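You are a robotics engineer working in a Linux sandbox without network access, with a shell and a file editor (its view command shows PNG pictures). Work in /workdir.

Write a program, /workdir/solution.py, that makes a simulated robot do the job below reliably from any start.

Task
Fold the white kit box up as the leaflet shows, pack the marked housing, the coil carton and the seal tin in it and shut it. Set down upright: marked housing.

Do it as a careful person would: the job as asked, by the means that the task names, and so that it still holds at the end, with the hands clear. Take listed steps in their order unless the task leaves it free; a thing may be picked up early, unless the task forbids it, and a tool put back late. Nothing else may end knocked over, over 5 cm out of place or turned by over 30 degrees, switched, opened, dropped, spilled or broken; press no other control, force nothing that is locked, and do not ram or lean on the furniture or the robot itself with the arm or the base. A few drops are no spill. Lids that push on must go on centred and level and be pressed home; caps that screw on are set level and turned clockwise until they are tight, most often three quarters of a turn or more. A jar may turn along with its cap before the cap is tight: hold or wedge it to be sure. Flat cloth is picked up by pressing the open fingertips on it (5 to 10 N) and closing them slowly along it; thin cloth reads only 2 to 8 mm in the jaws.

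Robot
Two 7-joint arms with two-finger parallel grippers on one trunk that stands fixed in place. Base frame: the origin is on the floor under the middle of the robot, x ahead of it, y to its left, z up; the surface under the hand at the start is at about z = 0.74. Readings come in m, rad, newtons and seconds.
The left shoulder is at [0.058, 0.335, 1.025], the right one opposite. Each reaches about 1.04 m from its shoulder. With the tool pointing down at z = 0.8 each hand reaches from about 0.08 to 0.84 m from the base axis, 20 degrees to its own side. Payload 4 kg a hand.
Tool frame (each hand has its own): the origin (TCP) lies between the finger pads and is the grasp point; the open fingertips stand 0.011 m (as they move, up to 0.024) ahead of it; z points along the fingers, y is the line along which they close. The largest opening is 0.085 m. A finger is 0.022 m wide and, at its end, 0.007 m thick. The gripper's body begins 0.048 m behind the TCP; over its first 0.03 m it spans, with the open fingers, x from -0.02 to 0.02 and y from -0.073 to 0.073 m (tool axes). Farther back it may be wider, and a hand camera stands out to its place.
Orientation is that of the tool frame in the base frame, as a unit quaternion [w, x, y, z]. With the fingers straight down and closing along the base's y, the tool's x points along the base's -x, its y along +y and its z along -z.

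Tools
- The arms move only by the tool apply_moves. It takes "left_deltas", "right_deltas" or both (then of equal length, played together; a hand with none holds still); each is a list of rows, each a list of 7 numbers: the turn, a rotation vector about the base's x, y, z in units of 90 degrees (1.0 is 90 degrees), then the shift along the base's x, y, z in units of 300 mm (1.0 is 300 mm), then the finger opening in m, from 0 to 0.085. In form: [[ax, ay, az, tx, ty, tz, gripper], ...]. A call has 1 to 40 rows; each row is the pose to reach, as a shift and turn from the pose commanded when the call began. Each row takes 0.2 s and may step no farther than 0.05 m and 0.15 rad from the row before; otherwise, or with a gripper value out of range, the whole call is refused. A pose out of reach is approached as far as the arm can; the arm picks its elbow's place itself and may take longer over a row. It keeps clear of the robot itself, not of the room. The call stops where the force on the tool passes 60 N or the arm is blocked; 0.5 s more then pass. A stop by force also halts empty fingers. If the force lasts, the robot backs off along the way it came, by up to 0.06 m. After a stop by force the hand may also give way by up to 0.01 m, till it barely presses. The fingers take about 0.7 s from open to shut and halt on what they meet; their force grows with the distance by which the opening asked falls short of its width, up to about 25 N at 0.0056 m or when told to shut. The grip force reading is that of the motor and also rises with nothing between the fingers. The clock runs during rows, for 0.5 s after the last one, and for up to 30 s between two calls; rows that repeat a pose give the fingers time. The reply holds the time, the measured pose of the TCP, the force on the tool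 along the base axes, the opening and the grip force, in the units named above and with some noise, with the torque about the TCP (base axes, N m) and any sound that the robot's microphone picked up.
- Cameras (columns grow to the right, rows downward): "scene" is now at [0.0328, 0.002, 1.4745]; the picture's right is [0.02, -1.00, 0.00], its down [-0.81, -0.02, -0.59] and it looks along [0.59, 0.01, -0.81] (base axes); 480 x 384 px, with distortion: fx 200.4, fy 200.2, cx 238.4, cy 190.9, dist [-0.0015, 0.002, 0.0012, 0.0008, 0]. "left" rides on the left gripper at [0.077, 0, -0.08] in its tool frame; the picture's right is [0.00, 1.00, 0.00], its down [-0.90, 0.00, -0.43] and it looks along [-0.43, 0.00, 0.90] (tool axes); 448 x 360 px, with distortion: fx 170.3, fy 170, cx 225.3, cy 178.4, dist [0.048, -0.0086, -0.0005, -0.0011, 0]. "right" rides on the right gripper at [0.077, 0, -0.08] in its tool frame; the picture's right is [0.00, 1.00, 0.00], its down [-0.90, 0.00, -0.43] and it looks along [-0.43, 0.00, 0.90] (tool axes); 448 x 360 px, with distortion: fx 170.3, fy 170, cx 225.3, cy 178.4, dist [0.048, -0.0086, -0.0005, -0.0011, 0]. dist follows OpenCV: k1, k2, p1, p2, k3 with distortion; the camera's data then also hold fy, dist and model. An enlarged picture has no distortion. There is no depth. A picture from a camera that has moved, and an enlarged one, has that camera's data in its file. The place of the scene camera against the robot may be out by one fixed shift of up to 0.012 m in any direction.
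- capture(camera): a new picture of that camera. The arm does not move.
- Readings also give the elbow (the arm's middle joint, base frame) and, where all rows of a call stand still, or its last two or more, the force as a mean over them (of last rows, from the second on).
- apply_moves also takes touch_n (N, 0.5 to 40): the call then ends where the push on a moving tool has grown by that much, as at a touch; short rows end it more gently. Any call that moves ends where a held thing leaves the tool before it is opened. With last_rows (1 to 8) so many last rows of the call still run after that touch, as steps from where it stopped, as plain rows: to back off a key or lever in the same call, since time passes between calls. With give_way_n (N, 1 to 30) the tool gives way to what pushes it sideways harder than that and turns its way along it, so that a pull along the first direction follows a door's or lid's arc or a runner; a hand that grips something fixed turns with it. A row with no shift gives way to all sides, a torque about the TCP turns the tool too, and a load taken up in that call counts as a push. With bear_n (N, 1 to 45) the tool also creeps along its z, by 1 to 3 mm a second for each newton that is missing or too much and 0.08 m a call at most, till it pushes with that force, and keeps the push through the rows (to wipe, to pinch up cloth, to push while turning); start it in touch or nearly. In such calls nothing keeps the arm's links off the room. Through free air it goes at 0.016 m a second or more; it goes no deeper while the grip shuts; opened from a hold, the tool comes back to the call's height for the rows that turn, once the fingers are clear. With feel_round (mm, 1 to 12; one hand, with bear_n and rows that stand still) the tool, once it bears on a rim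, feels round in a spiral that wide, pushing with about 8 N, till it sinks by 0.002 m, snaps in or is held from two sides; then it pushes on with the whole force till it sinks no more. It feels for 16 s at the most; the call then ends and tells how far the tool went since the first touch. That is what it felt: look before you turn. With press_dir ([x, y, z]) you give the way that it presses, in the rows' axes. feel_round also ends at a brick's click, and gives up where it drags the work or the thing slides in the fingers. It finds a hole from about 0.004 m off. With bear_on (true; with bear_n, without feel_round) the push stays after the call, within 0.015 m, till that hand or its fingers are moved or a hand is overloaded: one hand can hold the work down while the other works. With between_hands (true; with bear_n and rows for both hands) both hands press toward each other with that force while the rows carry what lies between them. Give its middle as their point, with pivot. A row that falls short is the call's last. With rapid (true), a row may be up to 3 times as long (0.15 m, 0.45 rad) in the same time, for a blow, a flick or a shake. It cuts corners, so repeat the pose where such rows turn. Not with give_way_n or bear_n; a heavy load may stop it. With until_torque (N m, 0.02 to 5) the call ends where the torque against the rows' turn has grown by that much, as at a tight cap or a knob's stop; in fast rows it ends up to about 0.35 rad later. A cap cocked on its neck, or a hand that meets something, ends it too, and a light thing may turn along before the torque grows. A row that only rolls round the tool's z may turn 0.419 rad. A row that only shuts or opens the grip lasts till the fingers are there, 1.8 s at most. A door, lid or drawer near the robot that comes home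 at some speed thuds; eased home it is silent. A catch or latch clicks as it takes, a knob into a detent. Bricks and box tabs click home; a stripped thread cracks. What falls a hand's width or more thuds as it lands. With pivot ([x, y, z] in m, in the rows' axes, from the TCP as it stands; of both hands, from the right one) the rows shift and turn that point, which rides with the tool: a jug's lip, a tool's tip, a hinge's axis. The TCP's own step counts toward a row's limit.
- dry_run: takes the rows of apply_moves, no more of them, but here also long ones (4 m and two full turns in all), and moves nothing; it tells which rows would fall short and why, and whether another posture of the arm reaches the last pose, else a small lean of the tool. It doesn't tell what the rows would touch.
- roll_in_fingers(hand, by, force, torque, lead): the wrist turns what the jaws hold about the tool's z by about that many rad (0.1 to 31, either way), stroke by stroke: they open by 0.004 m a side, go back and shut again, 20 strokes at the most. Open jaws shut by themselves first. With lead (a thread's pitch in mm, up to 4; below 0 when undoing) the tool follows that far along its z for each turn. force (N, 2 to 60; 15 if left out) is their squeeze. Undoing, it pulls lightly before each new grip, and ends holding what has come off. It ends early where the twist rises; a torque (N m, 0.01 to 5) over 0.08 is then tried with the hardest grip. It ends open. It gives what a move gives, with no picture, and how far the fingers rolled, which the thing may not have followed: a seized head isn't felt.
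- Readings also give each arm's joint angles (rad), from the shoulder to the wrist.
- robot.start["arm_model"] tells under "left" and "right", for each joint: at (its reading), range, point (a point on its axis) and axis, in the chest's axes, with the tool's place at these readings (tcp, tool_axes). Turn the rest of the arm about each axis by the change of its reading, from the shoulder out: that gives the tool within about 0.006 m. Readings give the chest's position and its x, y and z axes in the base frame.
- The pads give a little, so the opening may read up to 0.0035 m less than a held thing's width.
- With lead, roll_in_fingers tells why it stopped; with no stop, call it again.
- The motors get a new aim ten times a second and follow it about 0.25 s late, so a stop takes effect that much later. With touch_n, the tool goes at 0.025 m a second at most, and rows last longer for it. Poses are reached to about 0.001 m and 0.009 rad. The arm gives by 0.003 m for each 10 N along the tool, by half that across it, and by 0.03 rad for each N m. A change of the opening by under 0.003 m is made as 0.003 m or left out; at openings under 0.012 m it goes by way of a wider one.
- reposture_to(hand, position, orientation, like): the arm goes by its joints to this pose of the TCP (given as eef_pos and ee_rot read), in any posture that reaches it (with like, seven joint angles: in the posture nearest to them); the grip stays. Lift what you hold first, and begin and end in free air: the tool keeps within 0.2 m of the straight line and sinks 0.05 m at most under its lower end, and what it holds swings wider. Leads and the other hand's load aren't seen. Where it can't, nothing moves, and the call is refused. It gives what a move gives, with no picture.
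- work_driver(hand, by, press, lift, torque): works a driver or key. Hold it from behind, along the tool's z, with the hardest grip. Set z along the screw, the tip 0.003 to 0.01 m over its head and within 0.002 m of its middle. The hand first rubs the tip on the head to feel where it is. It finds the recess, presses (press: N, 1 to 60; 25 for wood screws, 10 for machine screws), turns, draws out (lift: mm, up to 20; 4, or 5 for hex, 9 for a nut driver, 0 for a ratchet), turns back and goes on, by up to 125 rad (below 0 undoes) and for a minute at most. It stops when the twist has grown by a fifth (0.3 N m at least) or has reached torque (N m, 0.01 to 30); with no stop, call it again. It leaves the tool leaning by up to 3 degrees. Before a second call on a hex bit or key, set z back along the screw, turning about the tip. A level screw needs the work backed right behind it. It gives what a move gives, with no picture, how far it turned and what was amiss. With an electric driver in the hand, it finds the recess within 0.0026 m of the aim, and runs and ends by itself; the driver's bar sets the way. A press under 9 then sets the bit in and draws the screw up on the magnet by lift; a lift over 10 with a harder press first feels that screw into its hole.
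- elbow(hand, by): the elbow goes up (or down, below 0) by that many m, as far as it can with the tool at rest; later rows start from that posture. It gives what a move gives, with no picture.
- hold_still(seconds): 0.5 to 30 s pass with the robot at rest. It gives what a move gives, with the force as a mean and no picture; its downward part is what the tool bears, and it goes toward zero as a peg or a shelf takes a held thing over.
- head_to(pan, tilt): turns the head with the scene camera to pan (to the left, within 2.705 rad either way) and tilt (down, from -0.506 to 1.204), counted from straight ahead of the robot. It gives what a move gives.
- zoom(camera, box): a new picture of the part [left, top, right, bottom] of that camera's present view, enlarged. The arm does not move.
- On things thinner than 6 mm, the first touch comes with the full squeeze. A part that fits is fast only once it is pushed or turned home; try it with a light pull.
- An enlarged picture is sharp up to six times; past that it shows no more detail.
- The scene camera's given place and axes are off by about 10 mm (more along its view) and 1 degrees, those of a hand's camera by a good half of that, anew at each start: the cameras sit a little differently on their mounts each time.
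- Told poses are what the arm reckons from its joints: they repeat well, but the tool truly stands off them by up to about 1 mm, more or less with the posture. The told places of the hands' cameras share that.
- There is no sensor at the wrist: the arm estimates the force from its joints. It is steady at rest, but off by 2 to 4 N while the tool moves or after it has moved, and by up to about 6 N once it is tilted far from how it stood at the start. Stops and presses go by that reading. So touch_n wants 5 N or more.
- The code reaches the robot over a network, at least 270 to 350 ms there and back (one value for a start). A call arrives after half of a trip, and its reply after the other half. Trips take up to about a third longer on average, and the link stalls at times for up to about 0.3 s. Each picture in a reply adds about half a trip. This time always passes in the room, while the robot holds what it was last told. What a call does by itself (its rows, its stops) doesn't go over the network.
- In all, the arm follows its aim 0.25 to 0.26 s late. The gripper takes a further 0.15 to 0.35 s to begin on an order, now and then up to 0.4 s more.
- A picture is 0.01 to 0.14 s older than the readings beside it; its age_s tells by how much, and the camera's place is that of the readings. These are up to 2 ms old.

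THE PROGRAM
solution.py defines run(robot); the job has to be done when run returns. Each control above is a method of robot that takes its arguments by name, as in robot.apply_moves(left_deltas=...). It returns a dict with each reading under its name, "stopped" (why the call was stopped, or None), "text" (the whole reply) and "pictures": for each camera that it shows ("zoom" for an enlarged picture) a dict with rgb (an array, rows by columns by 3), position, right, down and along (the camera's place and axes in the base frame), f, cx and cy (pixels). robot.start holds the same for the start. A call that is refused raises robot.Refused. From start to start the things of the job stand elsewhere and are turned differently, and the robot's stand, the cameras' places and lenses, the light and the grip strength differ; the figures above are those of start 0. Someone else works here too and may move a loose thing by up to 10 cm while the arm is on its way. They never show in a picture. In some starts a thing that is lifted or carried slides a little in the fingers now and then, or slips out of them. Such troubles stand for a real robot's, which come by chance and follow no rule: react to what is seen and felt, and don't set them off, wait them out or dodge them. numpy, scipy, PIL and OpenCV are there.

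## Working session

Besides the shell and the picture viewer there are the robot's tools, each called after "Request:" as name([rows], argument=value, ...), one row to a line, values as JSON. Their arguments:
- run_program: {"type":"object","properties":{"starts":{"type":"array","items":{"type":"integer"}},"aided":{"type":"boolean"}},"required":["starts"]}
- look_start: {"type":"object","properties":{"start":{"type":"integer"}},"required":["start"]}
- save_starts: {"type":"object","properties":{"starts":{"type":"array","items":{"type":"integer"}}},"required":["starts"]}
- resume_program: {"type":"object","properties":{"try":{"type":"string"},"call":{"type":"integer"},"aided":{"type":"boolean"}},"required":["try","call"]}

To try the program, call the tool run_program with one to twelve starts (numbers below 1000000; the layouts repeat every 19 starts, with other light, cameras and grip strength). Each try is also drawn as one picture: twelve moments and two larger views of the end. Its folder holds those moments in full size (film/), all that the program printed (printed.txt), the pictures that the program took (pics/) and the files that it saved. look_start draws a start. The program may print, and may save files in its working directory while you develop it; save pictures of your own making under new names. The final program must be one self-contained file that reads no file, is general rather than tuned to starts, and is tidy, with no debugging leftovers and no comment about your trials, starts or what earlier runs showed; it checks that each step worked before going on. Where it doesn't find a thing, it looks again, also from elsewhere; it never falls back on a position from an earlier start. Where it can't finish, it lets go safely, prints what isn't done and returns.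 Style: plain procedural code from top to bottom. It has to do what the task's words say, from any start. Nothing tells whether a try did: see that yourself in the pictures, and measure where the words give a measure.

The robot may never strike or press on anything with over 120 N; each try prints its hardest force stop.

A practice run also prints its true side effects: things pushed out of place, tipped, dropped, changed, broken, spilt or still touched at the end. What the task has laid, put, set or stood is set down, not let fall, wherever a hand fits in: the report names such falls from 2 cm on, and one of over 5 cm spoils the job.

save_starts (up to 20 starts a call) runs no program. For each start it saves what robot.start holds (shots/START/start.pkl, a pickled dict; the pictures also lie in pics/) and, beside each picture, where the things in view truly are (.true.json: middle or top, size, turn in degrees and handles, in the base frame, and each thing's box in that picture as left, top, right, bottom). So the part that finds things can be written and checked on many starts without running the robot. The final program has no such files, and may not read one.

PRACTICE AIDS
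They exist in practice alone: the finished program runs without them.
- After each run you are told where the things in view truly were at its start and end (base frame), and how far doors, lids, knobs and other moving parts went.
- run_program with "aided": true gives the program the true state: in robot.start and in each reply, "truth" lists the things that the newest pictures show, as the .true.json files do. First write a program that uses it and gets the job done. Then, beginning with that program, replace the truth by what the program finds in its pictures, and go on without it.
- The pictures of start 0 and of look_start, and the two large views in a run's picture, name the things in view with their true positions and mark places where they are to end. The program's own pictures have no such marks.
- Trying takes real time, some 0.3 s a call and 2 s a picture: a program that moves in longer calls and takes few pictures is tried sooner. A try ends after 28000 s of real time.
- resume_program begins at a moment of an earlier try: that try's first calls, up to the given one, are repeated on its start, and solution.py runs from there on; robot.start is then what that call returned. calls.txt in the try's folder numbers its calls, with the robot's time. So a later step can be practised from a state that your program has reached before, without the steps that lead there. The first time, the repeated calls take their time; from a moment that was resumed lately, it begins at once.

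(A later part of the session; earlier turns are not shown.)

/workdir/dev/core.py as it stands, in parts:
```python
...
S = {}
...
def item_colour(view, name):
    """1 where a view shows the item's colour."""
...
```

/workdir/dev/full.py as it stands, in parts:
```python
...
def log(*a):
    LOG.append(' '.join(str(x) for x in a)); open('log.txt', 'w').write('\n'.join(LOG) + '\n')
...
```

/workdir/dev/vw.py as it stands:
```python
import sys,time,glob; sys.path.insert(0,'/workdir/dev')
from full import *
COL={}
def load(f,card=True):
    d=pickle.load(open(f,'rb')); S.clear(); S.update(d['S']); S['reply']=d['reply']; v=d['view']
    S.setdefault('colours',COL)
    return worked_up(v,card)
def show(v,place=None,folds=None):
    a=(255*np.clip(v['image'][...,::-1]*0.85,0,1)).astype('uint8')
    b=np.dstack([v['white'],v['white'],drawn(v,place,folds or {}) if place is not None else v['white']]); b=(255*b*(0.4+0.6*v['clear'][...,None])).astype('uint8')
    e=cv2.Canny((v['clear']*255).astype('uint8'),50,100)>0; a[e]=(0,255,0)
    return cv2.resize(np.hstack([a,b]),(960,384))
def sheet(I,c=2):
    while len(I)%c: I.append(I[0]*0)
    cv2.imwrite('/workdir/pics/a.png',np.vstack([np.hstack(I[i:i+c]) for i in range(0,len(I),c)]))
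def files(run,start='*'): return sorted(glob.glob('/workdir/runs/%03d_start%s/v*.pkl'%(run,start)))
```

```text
truly, at the start (base frame, m): white kit box middle [0.4, 0.19, 0.741], turned 38.0 degrees; marked housing middle [0.641, -0.087, 0.756], turned 68.0 degrees; white kit box inside top [0.399, 0.191, 0.743], turned 38.0 degrees; coil carton middle [0.563, -0.047, 0.755], turned 69.0 degrees; seal tin middle [0.446, -0.07, 0.75], turned -101.0 degrees; red air hose middle [0.46, -0.285, 0.743]; red plug middle [0.341, -0.255, 0.747], turned -90.0 degrees; white kit box right side middle [0.482, 0.253, 0.741], turned to 0.0 degrees (shut 90.0, open 0.0); red plug middle [0.341, -0.315, 0.747], turned -90.0 degrees; white kit box right back ear middle [0.432, 0.318, 0.741], turned to 0.0 degrees (shut 90.0, open 0.0); white kit box inner wall middle [0.481, 0.085, 0.741], turned to -0.0 degrees (shut 90.0, open 0.0); white kit box left front ear middle [0.371, 0.06, 0.741], turned to -0.0 degrees (shut 90.0, open 0.0); white kit box right front ear middle [0.534, 0.185, 0.741], turned to -0.0 degrees (shut 90.0, open 0.0); white kit box back wall middle [0.35, 0.256, 0.741], turned to -0.0 degrees (shut 90.0, open 0.0); white kit box wall top middle [0.466, 0.104, 0.741], turned to -0.0 degrees (shut 90.0, open 0.0); white kit box right lid wing middle [0.374, 0.376, 0.741], turned to 0.0 degrees (shut 90.0, open 0.0)
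truly, at the end (base frame, m): white kit box middle [0.446, 0.197, 0.741], turned 1.0 degrees; marked housing middle [0.439, 0.2, 0.759], turned 91.0 degrees; white kit box inside top [0.446, 0.199, 0.743], turned 1.0 degrees; coil carton middle [0.401, 0.201, 0.758], turned 91.0 degrees; seal tin middle [0.484, 0.202, 0.753], turned -124.0 degrees; yellow plug middle [0.341, -0.375, 0.747], turned -90.0 degrees; white kit box lid flap middle [0.44, 0.432, 0.742], turned to -0.0 degrees (shut 90.0, open 0.0); red plug middle [0.341, -0.315, 0.747], turned -90.0 degrees; white kit box lid middle [0.442, 0.358, 0.742], turned to -0.0 degrees (shut 90.0, open 0.0); white kit box left lid wing middle [0.349, 0.359, 0.742], turned to 0.0 degrees (shut 90.0, open 0.0); red air hose middle [0.46, -0.285, 0.743]; red plug middle [0.341, -0.255, 0.747], turned -90.0 degrees; white kit box right lid wing middle [0.534, 0.363, 0.742], turned to -0.0 degrees (shut 90.0, open 0.0); white kit box back wall middle [0.444, 0.28, 0.741], turned to 0.0 degrees (shut 90.0, open 0.0); white kit box left back ear middle [0.341, 0.277, 0.742], turned to 0.3 degrees (shut 90.0, open 0.0); white kit box right back ear middle [0.546, 0.282, 0.742], turned to 0.2 degrees (shut 90.0, open 0.0)
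truly, parts that move: white kit box right side turns from 90 (shut) to 0 (open) degrees: 0 at the start, 0 to 0.1 on the way, 0.1 at the end; white kit box right back ear turns from 90 (shut) to 0 (open) degrees: 0 at the start, 0 to 0.2 on the way, 0.2 at the end; white kit box inner wall turns from 90 (shut) to 0 (open) degrees: -0 at the start, -0 to -0 on the way, -0 at the end; white kit box left front ear turns from 90 (shut) to 0 (open) degrees: -0 at the start, -0 to 0.4 on the way, 0.4 at the end; white kit box right front ear turns from 90 (shut) to 0 (open) degrees: -0 at the start, -0 to 0.1 on the way, 0.1 at the end; white kit box back wall turns from 90 (shut) to 0 (open) degrees: -0 at the start, -0 to 0.1 on the way, 0 at the end; white kit box wall top turns from 90 (shut) to 0 (open) degrees: -0 at the start, -0 to -0 on the way, -0 at the end; white kit box right lid wing turns from 90 (shut) to 0 (open) degrees: 0 at the start, 0 to 0 on the way, -0 at the end

start 26: the program ran to its end; ended at 193 s after 90 calls; force stops 0; side effects: none; picture: runs/044_start26/film.png
truly, at the start (base frame, m): white kit box middle [0.388, 0.206, 0.741], turned 20.0 degrees; marked housing middle [0.345, -0.037, 0.756], turned 142.0 degrees; white kit box inside top [0.388, 0.208, 0.743], turned 20.0 degrees; coil carton middle [0.253, 0.061, 0.755], turned -116.0 degrees; seal tin middle [0.575, -0.082, 0.75], turned -62.0 degrees; white kit box right lid wing middle [0.42, 0.392, 0.741], turned to 0.0 degrees (shut 90.0, open 0.0); white kit box right back ear middle [0.457, 0.319, 0.741], turned to 0.0 degrees (shut 90.0, open 0.0); white kit box right side middle [0.485, 0.241, 0.741], turned to 0.0 degrees (shut 90.0, open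 0.0); white kit box inner wall middle [0.433, 0.081, 0.741], turned to 0.0 degrees (shut 90.0, open 0.0); white kit box lid middle [0.333, 0.358, 0.741], turned to -0.0 degrees (shut 90.0, open 0.0); white kit box left front ear middle [0.32, 0.091, 0.741], turned to -0.0 degrees (shut 90.0, open 0.0); white kit box back wall middle [0.36, 0.284, 0.741], turned to -0.0 degrees (shut 90.0, open 0.0); white kit box wall top middle [0.425, 0.104, 0.741], turned to -0.0 degrees (shut 90.0, open 0.0); leaflet middle [0.725, 0.228, 0.873], turned -101.0 degrees; white kit box lid flap middle [0.308, 0.427, 0.741], turned to 0.0 degrees (shut 90.0, open 0.0); white kit box front wall middle [0.417, 0.128, 0.741], turned to -0.0 degrees (shut 90.0, open 0.0)
truly, at the end (base frame, m): white kit box middle [0.417, 0.222, 0.741], turned 1.0 degrees; marked housing middle [0.411, 0.225, 0.759], turned 91.0 degrees; white kit box inside top [0.417, 0.223, 0.743], turned 1.0 degrees; coil carton middle [0.371, 0.224, 0.758], turned -89.0 degrees; seal tin middle [0.457, 0.227, 0.753], turned -78.0 degrees; white kit box lid flap middle [0.412, 0.456, 0.742], turned to -0.0 degrees (shut 90.0, open 0.0); red air hose middle [0.41, -0.335, 0.743]; white kit box lid middle [0.414, 0.383, 0.742], turned to -0.0 degrees (shut 90.0, open 0.0); red plug middle [0.291, -0.365, 0.747], turned -90.0 degrees; white kit box left lid wing middle [0.321, 0.384, 0.742], turned to 0.0 degrees (shut 90.0, open 0.0); yellow plug middle [0.291, -0.425, 0.747], turned -90.0 degrees; red plug middle [0.291, -0.305, 0.747], turned -90.0 degrees; white kit box right lid wing middle [0.507, 0.387, 0.742], turned to -0.0 degrees (shut 90.0, open 0.0); white kit box back wall middle [0.415, 0.305, 0.741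], turned to 0.0 degrees (shut 90.0, open 0.0); white kit box left back ear middle [0.312, 0.302, 0.742], turned to 1.4 degrees (shut 90.0, open 0.0); white kit box right back ear middle [0.518, 0.306, 0.742], turned to 0.1 degrees (shut 90.0, open 0.0)
truly, parts that move: white kit box right lid wing turns from 90 (shut) to 0 (open) degrees: 0 at the start, 0 to 0 on the way, -0 at the end; white kit box right back ear turns from 90 (shut) to 0 (open) degrees: 0 at the start, 0 to 0.1 on the way, 0.1 at the end; white kit box right side turns from 90 (shut) to 0 (open) degrees: 0 at the start, 0 to 0 on the way, 0 at the end; white kit box inner wall turns from 90 (shut) to 0 (open) degrees: 0 at the start, 0 to 0 on the way, -0 at the end; white kit box lid turns from 90 (shut) to 0 (open) degrees: -0 at the start, -0 to -0 on the way, -0 at the end; white kit box left front ear turns from 90 (shut) to 0 (open) degrees: -0 at the start, -0 to 1.3 on the way, 1.3 at the end; white kit box back wall turns from 90 (shut) to 0 (open) degrees: -0 at the start, -0 to 0.1 on the way, 0 at the end; white kit box wall top turns from 90 (shut) to 0 (open) degrees: -0 at the start, -0 to -0 on the way, -0 at the end

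start 29: the program ran to its end; ended at 196 s after 89 calls; force stops 0; side effects: seal tin was let fall 4 cm into its place; picture: runs/044_start29/film.png
truly, at the start (base frame, m): white kit box middle [0.396, 0.129, 0.741], turned -2.0 degrees; marked housing middle [0.517, -0.022, 0.756], turned -158.0 degrees; white kit box inside top [0.396, 0.131, 0.743], turned -2.0 degrees; coil carton middle [0.625, -0.094, 0.755], turned -75.0 degrees; seal tin middle [0.287, -0.056, 0.75], turned -16.0 degrees; white kit box right back ear middle [0.502, 0.208, 0.741], turned to 0.0 degrees (shut 90.0, open 0.0); white kit box right lid wing middle [0.495, 0.289, 0.741], turned to 0.0 degrees (shut 90.0, open 0.0); white kit box right side middle [0.499, 0.125, 0.741], turned to 0.0 degrees (shut 90.0, open 0.0); white kit box back wall middle [0.399, 0.212, 0.741], turned to -0.0 degrees (shut 90.0, open 0.0); white kit box lid middle [0.402, 0.29, 0.741], turned to -0.0 degrees (shut 90.0, open 0.0); leaflet middle [0.763, 0.189, 0.873], turned -94.0 degrees; white kit box right front ear middle [0.496, 0.04, 0.741], turned to -0.0 degrees (shut 90.0, open 0.0); white kit box lid flap middle [0.404, 0.364, 0.741], turned to 0.0 degrees (shut 90.0, open 0.0); white kit box inner wall middle [0.391, -0.004, 0.741], turned to 0.0 degrees (shut 90.0, open 0.0); white kit box front wall middle [0.393, 0.046, 0.741], turned to -0.0 degrees (shut 90.0, open 0.0); white kit box left back ear middle [0.296, 0.215, 0.741], turned to 0.0 degrees (shut 90.0, open 0.0)
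truly, at the end (base frame, m): white kit box middle [0.428, 0.181, 0.741], turned 0.0 degrees; marked housing middle [0.422, 0.186, 0.759], turned 90.0 degrees; white kit box inside top [0.428, 0.183, 0.743], turned 0.0 degrees; coil carton middle [0.381, 0.185, 0.758], turned -90.0 degrees; seal tin middle [0.426, 0.131, 0.753], turned -48.0 degrees; white kit box front wall middle [0.427, 0.098, 0.742], turned to 0.0 degrees (shut 90.0, open 0.0); white kit box wall top middle [0.427, 0.073, 0.742], turned to -0.0 degrees (shut 90.0, open 0.0); white kit box inner wall middle [0.427, 0.049, 0.742], turned to -0.0 degrees (shut 90.0, open 0.0); white kit box left front ear middle [0.324, 0.096, 0.742], turned to 0.1 degrees (shut 90.0, open 0.0); white kit box left side middle [0.324, 0.182, 0.742], turned to 0.1 degrees (shut 90.0, open 0.0); white kit box right front ear middle [0.53, 0.096, 0.742], turned to 0.1 degrees (shut 90.0, open 0.0); white kit box right side middle [0.531, 0.181, 0.742], turned to 0.0 degrees (shut 90.0, open 0.0); white kit box back wall middle [0.428, 0.265, 0.742], turned to 0.0 degrees (shut 90.0, open 0.0); white kit box left back ear middle [0.325, 0.264, 0.742], turned to 0.2 degrees (shut 90.0, open 0.0); white kit box right back ear middle [0.531, 0.264, 0.742], turned to 0.1 degrees (shut 90.0, open 0.0); white kit box lid middle [0.428, 0.343, 0.742], turned to -0.0 degrees (shut 90.0, open 0.0)
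truly, parts that move: white kit box right back ear turns from 90 (shut) to 0 (open) degrees: 0 at the start, 0 to 0.1 on the way, 0.1 at the end; white kit box right lid wing turns from 90 (shut) to 0 (open) degrees: 0 at the start, 0 to 0.1 on the way, 0.1 at the end; white kit box right side turns from 90 (shut) to 0 (open) degrees: 0 at the start, 0 to 0 on the way, 0 at the end; white kit box back wall turns from 90 (shut) to 0 (open) degrees: -0 at the start, -0 to -0 on the way, 0 at the end; white kit box lid turns from 90 (shut) to 0 (open) degrees: -0 at the start, -0 to -0 on the way, -0 at the end; white kit box right front ear turns from 90 (shut) to 0 (open) degrees: -0 at the start, -0 to 0.1 on the way, 0.1 at the end; white kit box lid flap turns from 90 (shut) to 0 (open) degrees: 0 at the start, 0 to 0 on the way, -0 at the end; white kit box inner wall turns from 90 (shut) to 0 (open) degrees: 0 at the start, 0 to 0 on the way, -0 at the end

start 30: the program ran to its end; ended at 310 s after 129 calls; force stops 0; side effects: none; picture: runs/044_start30/film.png
truly, at the start (base frame, m): white kit box middle [0.595, 0.2, 0.741], turned 174.0 degrees; marked housing middle [0.618, -0.145, 0.756], turned 75.0 degrees; white kit box inside top [0.595, 0.198, 0.743], turned 174.0 degrees; coil carton middle [0.535, -0.207, 0.755], turned 162.0 degrees; seal tin middle [0.758, -0.102, 0.75], turned 20.0 degrees; white kit box right side middle [0.493, 0.21, 0.741], turned to 0.0 degrees (shut 90.0, open 0.0); white kit box right back ear middle [0.484, 0.128, 0.741], turned to 0.0 degrees (shut 90.0, open 0.0); white kit box right front ear middle [0.502, 0.295, 0.741], turned to -0.0 degrees (shut 90.0, open 0.0); white kit box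 right lid wing middle [0.486, 0.046, 0.741], turned to 0.0 degrees (shut 90.0, open 0.0); red plug middle [0.441, -0.405, 0.747], turned -90.0 degrees; white kit box back wall middle [0.587, 0.117, 0.741], turned to -0.0 degrees (shut 90.0, open 0.0); white kit box lid flap middle [0.571, -0.034, 0.741], turned to 0.0 degrees (shut 90.0, open 0.0); white kit box front wall middle [0.604, 0.283, 0.741], turned to -0.0 degrees (shut 90.0, open 0.0); red air hose middle [0.56, -0.435, 0.743]; white kit box lid middle [0.579, 0.039, 0.741], turned to -0.0 degrees (shut 90.0, open 0.0); white kit box wall top middle [0.606, 0.307, 0.741], turned to -0.0 degrees (shut 90.0, open 0.0)
truly, at the end (base frame, m): white kit box middle [0.494, 0.14, 0.741], turned 3.0 degrees; marked housing middle [0.487, 0.145, 0.759], turned 93.0 degrees; white kit box inside top [0.494, 0.142, 0.743], turned 3.0 degrees; coil carton middle [0.447, 0.142, 0.758], turned 93.0 degrees; seal tin middle [0.533, 0.147, 0.753], turned 14.0 degrees; red plug middle [0.441, -0.405, 0.747], turned -90.0 degrees; red plug middle [0.441, -0.465, 0.747], turned -90.0 degrees; white kit box lid flap middle [0.483, 0.375, 0.742], turned to 0.0 degrees (shut 90.0, open 0.0); yellow plug middle [0.441, -0.525, 0.747], turned -90.0 degrees; white kit box left lid wing middle [0.393, 0.299, 0.742], turned to 0.1 degrees (shut 90.0, open 0.0); red air hose middle [0.56, -0.435, 0.743]; white kit box lid middle [0.486, 0.301, 0.742], turned to -0.0 degrees (shut 90.0, open 0.0); white kit box right lid wing middle [0.579, 0.308, 0.742], turned to 0.1 degrees (shut 90.0, open 0.0); white kit box left back ear middle [0.387, 0.218, 0.742], turned to 0.4 degrees (shut 90.0, open 0.0); white kit box back wall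 middle [0.49, 0.223, 0.741], turned to 0.0 degrees (shut 90.0, open 0.0); white kit box right back ear middle [0.593, 0.228, 0.742], turned to 0.9 degrees (shut 90.0, open 0.0)
truly, parts that move: white kit box right side turns from 90 (shut) to 0 (open) degrees: 0 at the start, 0 to 0.1 on the way, 0.1 at the end; white kit box right back ear turns from 90 (shut) to 0 (open) degrees: 0 at the start, 0 to 1.2 on the way, 0.9 at the end; white kit box right front ear turns from 90 (shut) to 0 (open) degrees: -0 at the start, -0 to 0.1 on the way, 0.1 at the end; white kit box right lid wing turns from 90 (shut) to 0 (open) degrees: 0 at the start, 0 to 0.1 on the way, 0.1 at the end; white kit box back wall turns from 90 (shut) to 0 (open) degrees: -0 at the start, -0 to 0.1 on the way, 0 at the end; white kit box lid flap turns from 90 (shut) to 0 (open) degrees: 0 at the start, 0 to 0 on the way, 0 at the end; white kit box front wall turns from 90 (shut) to 0 (open) degrees: -0 at the start, -0 to 0.1 on the way, 0.1 at the end; white kit box lid turns from 90 (shut) to 0 (open) degrees: -0 at the start, -0 to -0 on the way, -0 at the end

start 31: the program ran to its end; ended at 176 s after 88 calls; force stops 0; side effects: none; picture: runs/044_start31/film.png
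truly, at the start (base frame, m): white kit box middle [0.454, 0.152, 0.741], turned -3.0 degrees; marked housing middle [0.461, -0.198, 0.756], turned 101.0 degrees; white kit box inside top [0.454, 0.153, 0.743], turned -3.0 degrees; coil carton middle [0.374, -0.121, 0.755], turned 73.0 degrees; seal tin middle [0.57, -0.194, 0.75], turned -49.0 degrees; white kit box back wall middle [0.458, 0.235, 0.741], turned to -0.0 degrees (shut 90.0, open 0.0); white kit box right back ear middle [0.561, 0.229, 0.741], turned to 0.0 degrees (shut 90.0, open 0.0); white kit box right side middle [0.557, 0.147, 0.741], turned to 0.0 degrees (shut 90.0, open 0.0); white kit box lid middle [0.462, 0.313, 0.741], turned to -0.0 degrees (shut 90.0, open 0.0); white kit box right lid wing middle [0.555, 0.311, 0.741], turned to 0.0 degrees (shut 90.0, open 0.0); white kit box left back ear middle [0.355, 0.239, 0.741], turned to 0.0 degrees (shut 90.0, open 0.0); white kit box front wall middle [0.45, 0.069, 0.741], turned to -0.0 degrees (shut 90.0, open 0.0); white kit box left side middle [0.351, 0.157, 0.741], turned to 0.0 degrees (shut 90.0, open 0.0); white kit box right front ear middle [0.553, 0.062, 0.741], turned to -0.0 degrees (shut 90.0, open 0.0); white kit box left lid wing middle [0.369, 0.32, 0.741], turned to 0.0 degrees (shut 90.0, open 0.0); white kit box wall top middle [0.449, 0.044, 0.741], turned to -0.0 degrees (shut 90.0, open 0.0)
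truly, at the end (base frame, m): white kit box middle [0.458, 0.143, 0.741], turned 1.0 degrees; marked housing middle [0.453, 0.147, 0.759], turned 91.0 degrees; white kit box inside top [0.458, 0.144, 0.743], turned 1.0 degrees; coil carton middle [0.413, 0.146, 0.758], turned 90.0 degrees; seal tin middle [0.499, 0.148, 0.753], turned -54.0 degrees; red plug middle [0.341, -0.405, 0.747], turned -90.0 degrees; red air hose middle [0.46, -0.435, 0.743]; red plug middle [0.341, -0.465, 0.747], turned -90.0 degrees; white kit box lid flap middle [0.456, 0.377, 0.742], turned to -0.0 degrees (shut 90.0, open 0.0); white kit box left lid wing middle [0.364, 0.306, 0.742], turned to 0.0 degrees (shut 90.0, open 0.0); yellow plug middle [0.341, -0.525, 0.747], turned -90.0 degrees; white kit box lid middle [0.457, 0.304, 0.742], turned to -0.0 degrees (shut 90.0, open 0.0); white kit box right lid wing middle [0.549, 0.308, 0.742], turned to -0.0 degrees (shut 90.0, open 0.0); white kit box left back ear middle [0.355, 0.224, 0.742], turned to 0.2 degrees (shut 90.0, open 0.0); white kit box back wall middle [0.457, 0.226, 0.741], turned to 0.0 degrees (shut 90.0, open 0.0); white kit box right back ear middle [0.56, 0.226, 0.742], turned to 0.0 degrees (shut 90.0, open 0.0)
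truly, parts that move: white kit box back wall turns from 90 (shut) to 0 (open) degrees: -0 at the start, -0 to 0.1 on the way, 0 at the end; white kit box right back ear turns from 90 (shut) to 0 (open) degrees: 0 at the start, 0 to 0 on the way, 0 at the end; white kit box right side turns from 90 (shut) to 0 (open) degrees: 0 at the start, 0 to 0.1 on the way, 0.1 at the end; white kit box lid turns from 90 (shut) to 0 (open) degrees: -0 at the start, -0 to -0 on the way, -0 at the end; white kit box right lid wing turns from 90 (shut) to 0 (open) degrees: 0 at the start, 0 to 0 on the way, -0 at the end; white kit box left back ear turns from 90 (shut) to 0 (open) degrees: 0 at the start, 0 to 0.2 on the way, 0.2 at the end; white kit box front wall turns from 90 (shut) to 0 (open) degrees: -0 at the start, -0 to 0.1 on the way, 0.1 at the end; white kit box left side turns from 90 (shut) to 0 (open) degrees: 0 at the start, 0 to 0.1 on the way, 0.1 at the end

start 32: the program ran to its end; ended at 191 s after 93 calls; force stops 0; side effects: none; picture: runs/044_start32/film.png
truly, at the start (base frame, m): white kit box middle [0.398, 0.152, 0.741], turned 21.0 degrees; marked housing middle [0.637, -0.066, 0.756], turned 129.0 degrees; white kit box inside top [0.397, 0.154, 0.743], turned 21.0 degrees; coil carton middle [0.49, -0.106, 0.755], turned -169.0 degrees; seal tin middle [0.405, -0.111, 0.75], turned 32.0 degrees; white kit box right side middle [0.494, 0.188, 0.741], turned to 0.0 degrees (shut 90.0, open 0.0); white kit box right front ear middle [0.524, 0.108, 0.741], turned to -0.0 degrees (shut 90.0, open 0.0); white kit box right back ear middle [0.465, 0.265, 0.741], turned to 0.0 degrees (shut 90.0, open 0.0); white kit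 box front wall middle [0.427, 0.074, 0.741], turned to -0.0 degrees (shut 90.0, open 0.0); white kit box wall top middle [0.436, 0.051, 0.741], turned to -0.0 degrees (shut 90.0, open 0.0); white kit box inner wall middle [0.444, 0.028, 0.741], turned to 0.0 degrees (shut 90.0, open 0.0); white kit box back wall middle [0.368, 0.23, 0.741], turned to -0.0 degrees (shut 90.0, open 0.0); leaflet middle [0.773, 0.239, 0.873], turned -87.0 degrees; red air hose middle [0.46, -0.385, 0.743]; white kit box right lid wing middle [0.427, 0.338, 0.741], turned to 0.0 degrees (shut 90.0, open 0.0); white kit box lid middle [0.341, 0.303, 0.741], turned to -0.0 degrees (shut 90.0, open 0.0)
truly, at the end (base frame, m): white kit box middle [0.461, 0.16, 0.741], turned 1.0 degrees; marked housing middle [0.456, 0.165, 0.759], turned 91.0 degrees; white kit box inside top [0.461, 0.162, 0.743], turned 1.0 degrees; coil carton middle [0.414, 0.164, 0.758], turned -89.0 degrees; seal tin middle [0.501, 0.165, 0.753], turned 10.0 degrees; red plug middle [0.341, -0.355, 0.747], turned -90.0 degrees; red plug middle [0.341, -0.415, 0.747], turned -90.0 degrees; red air hose middle [0.46, -0.385, 0.743]; white kit box lid flap middle [0.458, 0.395, 0.742], turned to -0.0 degrees (shut 90.0, open 0.0); yellow plug middle [0.341, -0.475, 0.747], turned -90.0 degrees; white kit box left lid wing middle [0.366, 0.323, 0.742], turned to 0.0 degrees (shut 90.0, open 0.0); white kit box lid middle [0.459, 0.322, 0.742], turned to -0.0 degrees (shut 90.0, open 0.0); white kit box right lid wing middle [0.552, 0.325, 0.742], turned to 0.0 degrees (shut 90.0, open 0.0); white kit box left back ear middle [0.357, 0.242, 0.742], turned to 1.3 degrees (shut 90.0, open 0.0); white kit box back wall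 middle [0.46, 0.244, 0.741], turned to 0.0 degrees (shut 90.0, open 0.0); white kit box right back ear middle [0.563, 0.244, 0.742], turned to 0.1 degrees (shut 90.0, open 0.0)
truly, parts that move: white kit box right side turns from 90 (shut) to 0 (open) degrees: 0 at the start, 0 to 0 on the way, 0 at the end; white kit box right front ear turns from 90 (shut) to 0 (open) degrees: -0 at the start, -0 to -0 on the way, 0 at the end; white kit box right back ear turns from 90 (shut) to 0 (open) degrees: 0 at the start, 0 to 0.1 on the way, 0.1 at the end; white kit box front wall turns from 90 (shut) to 0 (open) degrees: -0 at the start, -0 to 0.1 on the way, 0.1 at the end; white kit box wall top turns from 90 (shut) to 0 (open) degrees: -0 at the start, -0 to -0 on the way, -0 at the end; white kit box inner wall turns from 90 (shut) to 0 (open) degrees: 0 at the start, 0 to 0 on the way, -0 at the end; white kit box back wall turns from 90 (shut) to 0 (open) degrees: -0 at the start, -0 to 0.1 on the way, 0 at the end; white kit box right lid wing turns from 90 (shut) to 0 (open) degrees: 0 at the start, 0 to 0 on the way, 0 at the end
```

```bash
cd /workdir; for s in 24 29; do echo == $s; grep -A40 "seal tin" runs/044_start$s/log.txt | cut -c1-200; done; grep -H -E "SNAG|STOP|KEY|NONE|ERR" runs/044_*/log.txt | cut -c10-200; echo; grep -A45 "^marked" runs/044_start19/log.txt | cut -c1-170 | head -32
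```

```text
== 24
seal tin
  sight al tin t258 err [ -0.2   1.2 -62. ] box [ -43.1 -401.6    9.9] yaw 56 tilt=0 g85.0 F0 fz2 tipz 74.5
  grip al tin t264 in tool [-0.7 -0.6 18.3] box [ -43.1 -401.6   10.9] yaw 57 tilt=0 g48.0 F42 fz2 tipz 9.0
  lift al tin t266 in tool [-1.   0.1 18.4] box [ -43.1 -400.6   61.9] yaw 57 tilt=0 g48.0 F42 fz0 tipz 60.1
   KEY right hand out of reach, approached as far as the arm can row 14 (row 14: joint 7 at its end (1 is at the shoulder); short by 0.012 m and 0.0 rad)
SNAG the right hand does not reach
   KEY right hand out of reach, approached as far as the arm can row 2 (row 2: joint 7 at its end (1 is at the shoulder); short by 0.019 m and 0.0 rad)
ERR ion.py", line 1176, in run
    except Snag as e: log('SNAG', e); move(right=[(*S['right'][:2], 85)] * 5); park()
                                                                               ~~~~^^
  File "solution.py", line 191, in park
    move(**{hand: way_back(hand, (vec(*PARK[hand]), down(40 * SIDE[hand]), 85), 110) for hand in hands})
    ~~~~^^^^^^^^^^^^^^^^^^^^^^^^^^^^^^^^^^^^^^^^^^^^^^^^^^^^^^^^^^^^^^^^^^^^^^^^^^^^^^^^^^^^^^^^^^^^^^^^
  File "solution.py", line 165, in move
    raise Snag(stop or 'the %s hand does not reach' % short[0])
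<run_path>.Snag: the right hand does not reach

end t273 cpu 14
== 29
seal tin
  sight al tin t180 err [  1.7  -0.2 -74.6] box [-141.3 -237.    10.2] yaw -16 tilt=0 g85.0 F0 fz1 tipz 75.5
  grip al tin t187 in tool [-0.2 -0.  17.2] box [-140.3 -238.    11.2] yaw -16 tilt=0 g47.6 F33 fz-0 tipz 8.2
  lift al tin t189 in tool [ 0.5 -0.2 17. ] box [-140.3 -239.    63.2] yaw -16 tilt=0 g47.6 F33 fz1 tipz 60.1
   KEY right hand out of reach, approached as far as the arm can row 11 (row 11: joint 7 at its end (1 is at the shoulder); short by 0.021 m and 0.052 rad)
SNAG the right hand does not reach
   KEY right hand out of reach, approached as far as the arm can row 2 (row 2: joint 7 at its end (1 is at the shoulder); short by 0.011 m and 0.017 rad)
ERR ion.py", line 1176, in run
    except Snag as e: log('SNAG', e); move(right=[(*S['right'][:2], 85)] * 5); park()
                                                                               ~~~~^^
  File "solution.py", line 191, in park
    move(**{hand: way_back(hand, (vec(*PARK[hand]), down(40 * SIDE[hand]), 85), 110) for hand in hands})
    ~~~~^^^^^^^^^^^^^^^^^^^^^^^^^^^^^^^^^^^^^^^^^^^^^^^^^^^^^^^^^^^^^^^^^^^^^^^^^^^^^^^^^^^^^^^^^^^^^^^^
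  File "solution.py", line 165, in move
    raise Snag(stop or 'the %s hand does not reach' % short[0])
<run_path>.Snag: the right hand does not reach

end t196 cpu 13
start21/log.txt:   STOP stopped in row 4 (right hand): the held thing left the tool; the comma
start21/log.txt:SNAG the marked housing has slipped out
start21/log.txt:   STOP stopped in row 4 (right hand): the held thing left the tool; the comma
start21/log.txt:SNAG the seal tin has slipped out
start22/log.txt:  check carton t180 NONE res 2.9 box [-45.5   3.9  18.1] yaw -90 tilt=0 g56.0 F0 fz-1 tipz 75.7
start24/log.txt:  sight carton t223 NONE res 2.0 box [ 178.5 -368.9   14.9] yaw -29 tilt=0 g85.0 F0 fz1 tipz 75.9
start24/log.txt:  check carton t250 NONE res 9.5 box [-43.5   3.5  17.9] yaw -90 tilt=0 g55.9 F0 fz-0 tipz 74.7
start24/log.txt:   KEY right hand out of reach, approached as far as the arm can row 14 (row 14: joint 7 at its end (1 is at the shoulder); short by 0.012 m and 0.0 rad)
start24/log.txt:SNAG the right hand does not reach
start24/log.txt:   KEY right hand out of reach, approached as far as the arm can row 2 (row 2: joint 7 at its end (1 is at the shoulder); short by 0.019 m and 0.0 rad)
start24/log.txt:ERR ion.py", line 1176, in run
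start24/log.txt:    except Snag as e: log('SNAG', e); move(right=[(*S['right'][:2], 85)] * 5); park()
start25/log.txt:SNAG the seal tin is not in the fingers
start26/log.txt:  check carton t160 NONE res 3.0 box [-45.4   3.3  17.8] yaw -90 tilt=0 g56.0 F0 fz-2 tipz 75.1
start29/log.txt:  sight carton t144 NONE res 8.0 box [ 196.5 -276.    15.2] yaw -75 tilt=0 g85.0 F0 fz1 tipz 75.3
start29/log.txt:  check carton t174 NONE res 10.4 box [-46.6   3.7  18.2] yaw -90 tilt=0 g56.0 F0 fz-0 tipz 74.7
start29/log.txt:   KEY right hand out of reach, approached as far as the arm can row 11 (row 11: joint 7 at its end (1 is at the shoulder); short by 0.021 m and 0.052 rad)
start29/log.txt:SNAG the right hand does not reach
start29/log.txt:   KEY right hand out of reach, approached as far as the arm can row 2 (row 2: joint 7 at its end (1 is at the shoulder); short by 0.011 m and 0.017 rad)
start29/log.txt:ERR ion.py", line 1176, in run
start29/log.txt:    except Snag as e: log('SNAG', e); move(right=[(*S['right'][:2], 85)] * 5); park()
start30/log.txt:  sight carton t241 NONE res 3.2 box [  23.4 -349.    15.3] yaw 159 tilt=0 g85.0 F0 fz0 tipz 74.7
start30/log.txt:  check carton t268 NONE res 3.5 box [-46.8   4.   18.3] yaw 90 tilt=0 g56.4 F0 fz0 tipz 74.7
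start32/log.txt:  check carton t159 NONE res 3.1 box [-47.2   4.1  17.8] yaw -90 tilt=0 g56.0 F0 fz1 tipz 75.8

marked housing
  sight ousing t233 err [1.  0.4 0.7] box [-131.5 -176.4   16. ] yaw -137 tilt=0 g85.0 F0 fz-0 tipz 75.0
  sight ousing t238 err [ 0.2 -0.1  0.2] box [-131.5 -176.4   16. ] yaw -137 tilt=0 g85.0 F0 fz-1 tipz 74.8
  grip ousing t244 in tool [-0.2 -0.2 14.1] box [-131.5 -176.4   16. ] yaw -137 tilt=0 g28.1 F38 fz0 tipz 7.6
  lift ousing t246 in tool [-0.1 -0.2 14.4] box [-131.5 -176.4   68. ] yaw -137 tilt=0 g28.1 F38 fz-2 tipz 59.9
  carried ousing t249 in tool [ 0.4  0.  14. ] box [-6.5  3.6 68. ] yaw -90 tilt=0 g28.1 F38 fz-0 tipz 59.5
  look v26 moved 0.1 q0.93 s0.81 err -0.7,1.2,-0.1
  carried ousing t251 in tool [-0.1 -0.3 14.1] box [-6.5  2.8 68. ] yaw -90 tilt=0 g28.1 F38 fz-0 tipz 59.6
  down ousing t255 in tool [ 0.1 -0.2 14.1] box [-6.5  3.8 19. ] yaw -90 tilt=0 g28.1 F38 fz2 tipz 10.6
  released ousing t259 in tool [ 0.4 -0.6 78.4] box [-6.5  3.8 19. ] yaw -90 tilt=0 g33.8 F0 fz-2 tipz 75.4
  check ousing t259 err [ 1.  -0.  -0.1] box [-6.5  3.8 19. ] yaw -90 tilt=0 g33.8 F0 fz-2 tipz 75.4
coil carton
  sight carton t263 err [ 1.7  0.4 -0.4] box [ -19.5 -330.3   15. ] yaw 95 tilt=0 g85.0 F0 fz0 tipz 75.1
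  sight carton t267 err [ 1.3  0.2 -0.4] box [ -19.5 -330.3   15. ] yaw 95 tilt=0 g85.0 F0 fz-1 tipz 75.2
  grip carton t273 in tool [ 1.1  0.5 17.5] box [ -19.5 -330.3   15. ] yaw 95 tilt=0 g50.0 F38 fz-1 tipz 12.7
  lift carton t275 in tool [ 0.5  0.3 18. ] box [ -18.5 -330.3   67. ] yaw 95 tilt=0 g50.0 F38 fz-3 tipz 65.2
  carried carton t279 in tool [ 1.5 -0.1 17.3] box [-47.5   2.7  67. ] yaw 90 tilt=0 g50.0 F38 fz-2 tipz 64.5
  look v32 moved 0.0 q0.94 s0.79 err -0.7,1.2,-0.1
  carried carton t281 in tool [ 1.   0.5 17.2] box [-46.5   3.8  67. ] yaw 90 tilt=0 g50.0 F38 fz-1 tipz 64.4
  down carton t285 in tool [ 1.2 -0.2 17.7] box [-46.5   2.8  18. ] yaw 90 tilt=0 g50.0 F38 fz0 tipz 15.9
  released carton t289 in tool [ 1.   0.6 75.7] box [-46.5   3.8  18. ] yaw 90 tilt=0 g56.2 F0 fz-2 tipz 75.1
  check carton t289 err [1.9 0.8 0.4] box [-46.5   3.8  18. ] yaw 90 tilt=0 g56.2 F0 fz-2 tipz 75.1
seal tin
  sight al tin t300 err [  0.2   0.  -22.2] box [ 231.6 -361.1   10. ] yaw -65 tilt=0 g85.0 F0 fz-0 tipz 74.3
  sight al tin t301 err [ 0.3 -0.1 69.5] box [ 231.6 -361.1   10. ] yaw -65 tilt=0 g85.0 F0 fz0 tipz 75.4
  grip al tin t308 in tool [ 0.8  0.8 18.8] box [ 230.6 -360.1   10. ] yaw -65 tilt=0 g47.5 F38 fz-1 tipz 8.7
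  lift al tin t309 in tool [ 0.   0.6 18.1] box [ 230.6 -360.1   63. ] yaw -64 tilt=0 g47.5 F38 fz-0 tipz 60.9
  carried al tin t314 in tool [ 0.4  0.4 17.5] box [38.5  4.8 63. ] yaw -65 tilt=2 g47.5 F38 fz-2 tipz 60.4
  look v39 moved 0.8 q0.94 s0.81 err -0.6,1.1,-0.1
  carried al tin t316 in tool [ 0.2  0.5 17.7] box [39.   5.1 63. ] yaw -65 tilt=1 g47.5 F38 fz-2 tipz 60.6
  down al tin t320 in tool [ 0.9  0.4 17.1] box [38.   4.1 14. ] yaw -65 tilt=1 g47.5 F38 fz1 tipz 11.1
  released al tin t324 in tool [11.1 -1.9 80.4] box [38.   5.1 13. ] yaw -65 tilt=0 g54.0 F0 fz-2 tipz 75.4
```

```bash
cd /workdir; grep -A70 "^marked" runs/044_start21/log.txt | grep -v "look v" | cut -c1-150 ; echo; grep -A6 "^seal" runs/044_start25/log.txt | cut -c1-150;  python3 - <<'E'
import re,glob
for f in sorted(glob.glob('/workdir/runs/044_*/log.txt')):
    g=None;out=[]
    for l in open(f):
        m=re.match(r'  (grip|lift|carried|down) (.{6}) t\d+ in tool \[(.*?)\].*tilt=(\d+)',l)
        if m:
            v=[float(x) for x in m.group(3).split()]
            if m.group(1)=='grip': g=v
            elif max(abs(a-b) for a,b in zip(v,g))>2.2 or int(m.group(4))>3: out.append('%s %s %s tilt %s'%(m.group(1),m.group(2),[round(a-b,1) for a,b in zip(v,g)],m.group(4)))
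    print(f[-16:-8],out)
E
```

```text
marked housing
  sight ousing t91 err [ 1.4 -0.4  0.3] box [ 144.5 -199.3   15.9] yaw -149 tilt=0 g85.0 F0 fz0 tipz 75.1
  sight ousing t98 err [ 0.6 -1.9  0. ] box [ 144.5 -199.3   15.9] yaw -149 tilt=0 g85.0 F0 fz-0 tipz 74.4
  grip ousing t104 in tool [-0.5 -0.2 13.8] box [ 144.5 -200.3   15.9] yaw -149 tilt=0 g27.9 F34 fz2 tipz 7.1
   STOP stopped in row 4 (right hand): the held thing left the tool; the comma
  lift ousing t106 in tool [ 0.4  1.4 65.7] box [ 146.5 -202.3   15.9] yaw -158 tilt=0 g16.4 F0 fz-0 tipz 58.5
  carried ousing t110 in tool [-205.3  151.7   66.5] box [ 146.5 -202.3   15.9] yaw -158 tilt=0 g16.4 F0 fz0 tipz 58.1
SNAG the marked housing has slipped out
marked housing
  sight ousing t122 err [ 1.4 -0.6  0.7] box [ 146.5 -202.3   15.9] yaw -158 tilt=0 g85.0 F0 fz-0 tipz 75.1
  sight ousing t125 err [ 1.1 -0.7  0.7] box [ 146.5 -202.3   15.9] yaw -158 tilt=0 g84.8 F0 fz1 tipz 74.9
  grip ousing t131 in tool [-0.5 -0.  13.9] box [ 147.5 -203.3   15.9] yaw -157 tilt=0 g27.9 F34 fz0 tipz 7.2
  lift ousing t133 in tool [ 0.2 -0.2 13.8] box [ 146.5 -203.3   67.9] yaw -157 tilt=0 g27.9 F34 fz-0 tipz 59.1
  carried ousing t137 in tool [-0.7  0.  14. ] box [-6.3  2.9 67.9] yaw 90 tilt=0 g27.9 F34 fz0 tipz 59.3
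  carried ousing t139 in tool [-0.5 -0.1 14.1] box [-6.2  2.9 67.9] yaw 90 tilt=0 g27.9 F34 fz0 tipz 59.4
  down ousing t143 in tool [ 0.2  0.5 13.4] box [-6.2  2.9 18.9] yaw 90 tilt=0 g27.9 F34 fz-1 tipz 9.7
  released ousing t148 in tool [-0.5 -0.5 78.5] box [-6.2  2.9 18.9] yaw 90 tilt=0 g34.0 F0 fz-0 tipz 75.4
  check ousing t148 err [ 0.8 -2.   0.5] box [-6.2  2.9 18.9] yaw 90 tilt=0 g34.0 F0 fz-0 tipz 75.4
coil carton
  sight carton t151 err [ 2.2 -0.7  1.6] box [-137.8 -180.6   14.9] yaw 81 tilt=0 g85.0 F0 fz1 tipz 75.2
  sight carton t155 err [ 1.  -0.4  0.9] box [-137.8 -180.6   14.9] yaw 81 tilt=0 g85.0 F0 fz0 tipz 75.5
  grip carton t161 in tool [ 1.7 -0.1 17.5] box [-137.8 -180.6   14.9] yaw 82 tilt=0 g50.0 F34 fz0 tipz 12.6
  lift carton t163 in tool [ 1.9  0.  16.8] box [-137.8 -180.6   67.9] yaw 81 tilt=0 g50.0 F34 fz0 tipz 64.9
  carried carton t166 in tool [ 1.1 -0.  16.9] box [-47.3   4.1  66.9] yaw 89 tilt=0 g50.0 F33 fz-2 tipz 64.0
  carried carton t168 in tool [ 1.4  0.4 17.4] box [-47.3   4.1  66.9] yaw 89 tilt=0 g50.0 F34 fz-1 tipz 64.5
  down carton t172 in tool [ 0.9  0.2 17.4] box [-46.3   4.1  17.9] yaw 89 tilt=0 g50.0 F34 fz1 tipz 15.5
  released carton t176 in tool [ 2.6  0.4 75.8] box [-47.3   4.1  17.9] yaw 90 tilt=0 g56.1 F0 fz-0 tipz 75.1
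  check carton t176 err [ 1.6 -0.8  0.9] box [-47.3   4.1  17.9] yaw 90 tilt=0 g56.1 F0 fz-0 tipz 75.1
seal tin
  sight al tin t180 err [  0.4  -1.2 -64.7] box [-126.8 -341.5    9.9] yaw 61 tilt=0 g85.0 F0 fz1 tipz 74.9
  sight al tin t182 err [ 0.4 -1.4 35.3] box [-126.8 -341.5    9.9] yaw 61 tilt=0 g85.0 F0 fz1 tipz 74.8
  grip al tin t188 in tool [ 0.5 -0.1 17.8] box [-126.7 -343.5   10.9] yaw 60 tilt=0 g47.7 F34 fz2 tipz 8.6
   STOP stopped in row 4 (right hand): the held thing left the tool; the comma
  lift al tin t191 in tool [ 7.9 -2.5 69.8] box [-126.7 -343.5    9.9] yaw 62 tilt=0 g35.9 F0 fz-0 tipz 58.5
  carried al tin t195 in tool [ 169.7 -349.1   31. ] box [-126.7 -343.5    9.9] yaw 62 tilt=0 g35.9 F0 fz1 tipz 58.7
SNAG the seal tin has slipped out
seal tin
  sight al tin t207 err [  1.   -1.1 -60.3] box [-126.7 -343.5    9.9] yaw 62 tilt=0 g85.0 F0 fz-1 tipz 74.7
  sight al tin t209 err [ 0.9 -1.1 74.3] box [-126.7 -343.5    9.9] yaw 62 tilt=0 g85.0 F0 fz0 tipz 74.8
  grip al tin t215 in tool [-0.8 -0.3 19.3] box [-124.7 -345.4    9.9] yaw 61 tilt=0 g47.7 F34 fz2 tipz 9.0
  lift al tin t217 in tool [-0.7  0.3 18.6] box [-125.7 -344.4   61.9] yaw 61 tilt=4 g47.7 F34 fz1 tipz 60.2
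  carried al tin t221 in tool [-0.6 -0.4 18.6] box [39.7  3.8 60.9] yaw 29 tilt=4 g47.7 F34 fz0 tipz 59.2
  carried al tin t223 in tool [-0.5 -0.5 18.3] box [39.8  2.8 61.9] yaw 29 tilt=4 g47.7 F34 fz2 tipz 60.0
  down al tin t227 in tool [-0.2 -0.6 18.5] box [39.8  3.8 13.9] yaw 29 tilt=1 g47.7 F33 fz3 tipz 12.3
  released al tin t231 in tool [ 9.1 -2.7 80.7] box [39.8  3.8 12.9] yaw 29 tilt=0 g54.4 F0 fz2 tipz 75.4
  check al tin t231 err [  0.9  -1.3 -27.7] box [39.8  3.8 12.9] yaw 29 tilt=0 g54.4 F0 fz2 tipz 75.4
end t236 cpu 12

seal tin
  sight al tin t160 err [-1.4  1.7  7.6] box [  -3.9 -268.2   10. ] yaw -102 tilt=0 g85.0 F0 fz0 tipz 75.0
  grip al tin t166 in tool [-80.3 -50.3  30.7] box [  88.9 -280.1   10. ] yaw -107 tilt=0 g36.3 F0 fz0 tipz 6.7
SNAG the seal tin is not in the fingers
seal tin
  sight al tin t177 err [ -0.4   2.8 -23.8] box [  88.9 -280.1   10. ] yaw -107 tilt=0 g85.0 F0 fz-2 tipz 75.6
  grip al tin t184 in tool [ 0.3 -0.9 18.6] box [  87.9 -279.    10. ] yaw -108 tilt=0 g47.9 F26 fz0 tipz 8.6
  lift al tin t186 in tool [ 0.4 -0.7 18.3] box [  87.9 -279.    62. ] yaw -108 tilt=0 g47.9 F25 fz0 tipz 60.3
  carried al tin t189 in tool [-0.1 -0.8 17.7] box [39.6  2.  62. ] yaw -125 tilt=0 g47.9 F26 fz-1 tipz 59.5
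  look v32 moved 0.0 q0.97 s0.79 err 1.1,-1.2,0.0
  carried al tin t191 in tool [-0.4 -0.9 18.5] box [39.6  2.  62. ] yaw -125 tilt=0 g47.9 F26 fz-0 tipz 60.3
_start19 []
_start20 ['lift al tin [-0.4, 0.5, -0.1] tilt 4', 'carried al tin [0.0, -0.5, -0.3] tilt 4', 'carried al tin [0.3, -0.3, 0.0] tilt 4']
_start21 ['lift ousing [0.9, 1.6, 51.9] tilt 0', 'carried ousing [-204.8, 151.9, 52.7] tilt 0', 'lift al tin [7.4, -2.4, 52.0] tilt 0', 'carried al tin [169.2, -349.0, 13.2] tilt 0', 'lift al tin [0.1, 0.6, -0.7] tilt 4', 'carried al tin [0.2, -0.1, -0.7] tilt 4', 'carried al tin [0.3, -0.2, -1.0] tilt 4']
_start22 []
_start23 []
_start24 []
_start25 []
_start26 []
_start29 []
_start30 []
_start31 []
_start32 []
```

```bash
cd /workdir; cat > dev/w10.py <<'E'
import sys; sys.path.insert(0,'/workdir/dev')
from vw import *
import re
I=[]
def tile(v,n):
    a=(255*np.clip(v['image'][...,::-1]*0.9,0,1)).astype('uint8')
    a[cv2.Canny((255*item_colour(v,n)).astype('uint8'),50,100)>0]=(0,0,255)
    return cv2.resize(a,(400,320))
for st,t in ((22,180),(24,223),(24,250),(29,144),(29,174),(30,241),(32,159),(21,0),(19,281)):
    for f in files(44,st):
        d=pickle.load(open(f,'rb'))
        if d['view']['name']=='right' and abs(d['reply']['t']-t)<0.6:
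            v=load(f,False); I.append(tile(v,'coil carton')); print(st,t,v['wood'],S['colours']['right'],S['colours']['scene'])
sheet(I,4)
E
python3 dev/w10.py
```

```text
22 180 [0.5 0.4 0.3] (array([160.7, 147.8, 134.8], dtype=float32), array([77.8, 58.8, 40.8], dtype=float32)) (array([152.9, 141.2, 128.4], dtype=float32), array([84. , 63.3, 43.7], dtype=float32))
24 223 [0.5 0.4 0.3] (array([167.5, 156.1, 143.3], dtype=float32), array([77.7, 59.7, 41.9], dtype=float32)) (array([159.2, 145.2, 128.7], dtype=float32), array([85. , 63.4, 42. ], dtype=float32))
24 250 [0.5 0.4 0.3] (array([167.5, 156.1, 143.3], dtype=float32), array([77.7, 59.7, 41.9], dtype=float32)) (array([162.2, 148. , 131.5], dtype=float32), array([86.5, 64.3, 42.8], dtype=float32))
29 144 [0.5 0.4 0.3] (array([116.1, 107.5,  96.2], dtype=float32), array([55.6, 41.7, 27.3], dtype=float32)) (array([133.6, 123.1, 112.2], dtype=float32), array([72.9, 54.7, 37.3], dtype=float32))
29 174 [0.5 0.4 0.3] (array([116.1, 107.5,  96.2], dtype=float32), array([55.6, 41.7, 27.3], dtype=float32)) (array([133.7, 123. , 111. ], dtype=float32), array([74.6, 55.7, 37.7], dtype=float32))
30 241 [0.5 0.4 0.3] (array([149.3, 136.5, 122.4], dtype=float32), array([71. , 53.2, 36.5], dtype=float32)) (array([153.7, 144.6, 132.1], dtype=float32), array([82.5, 63.3, 42.8], dtype=float32))
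32 159 [0.5 0.4 0.3] (array([147.5, 147.6, 144.8], dtype=float32), array([69.5, 57.1, 43.3], dtype=float32)) (array([149. , 132.4, 118.8], dtype=float32), array([82.3, 59.1, 39.9], dtype=float32))
```

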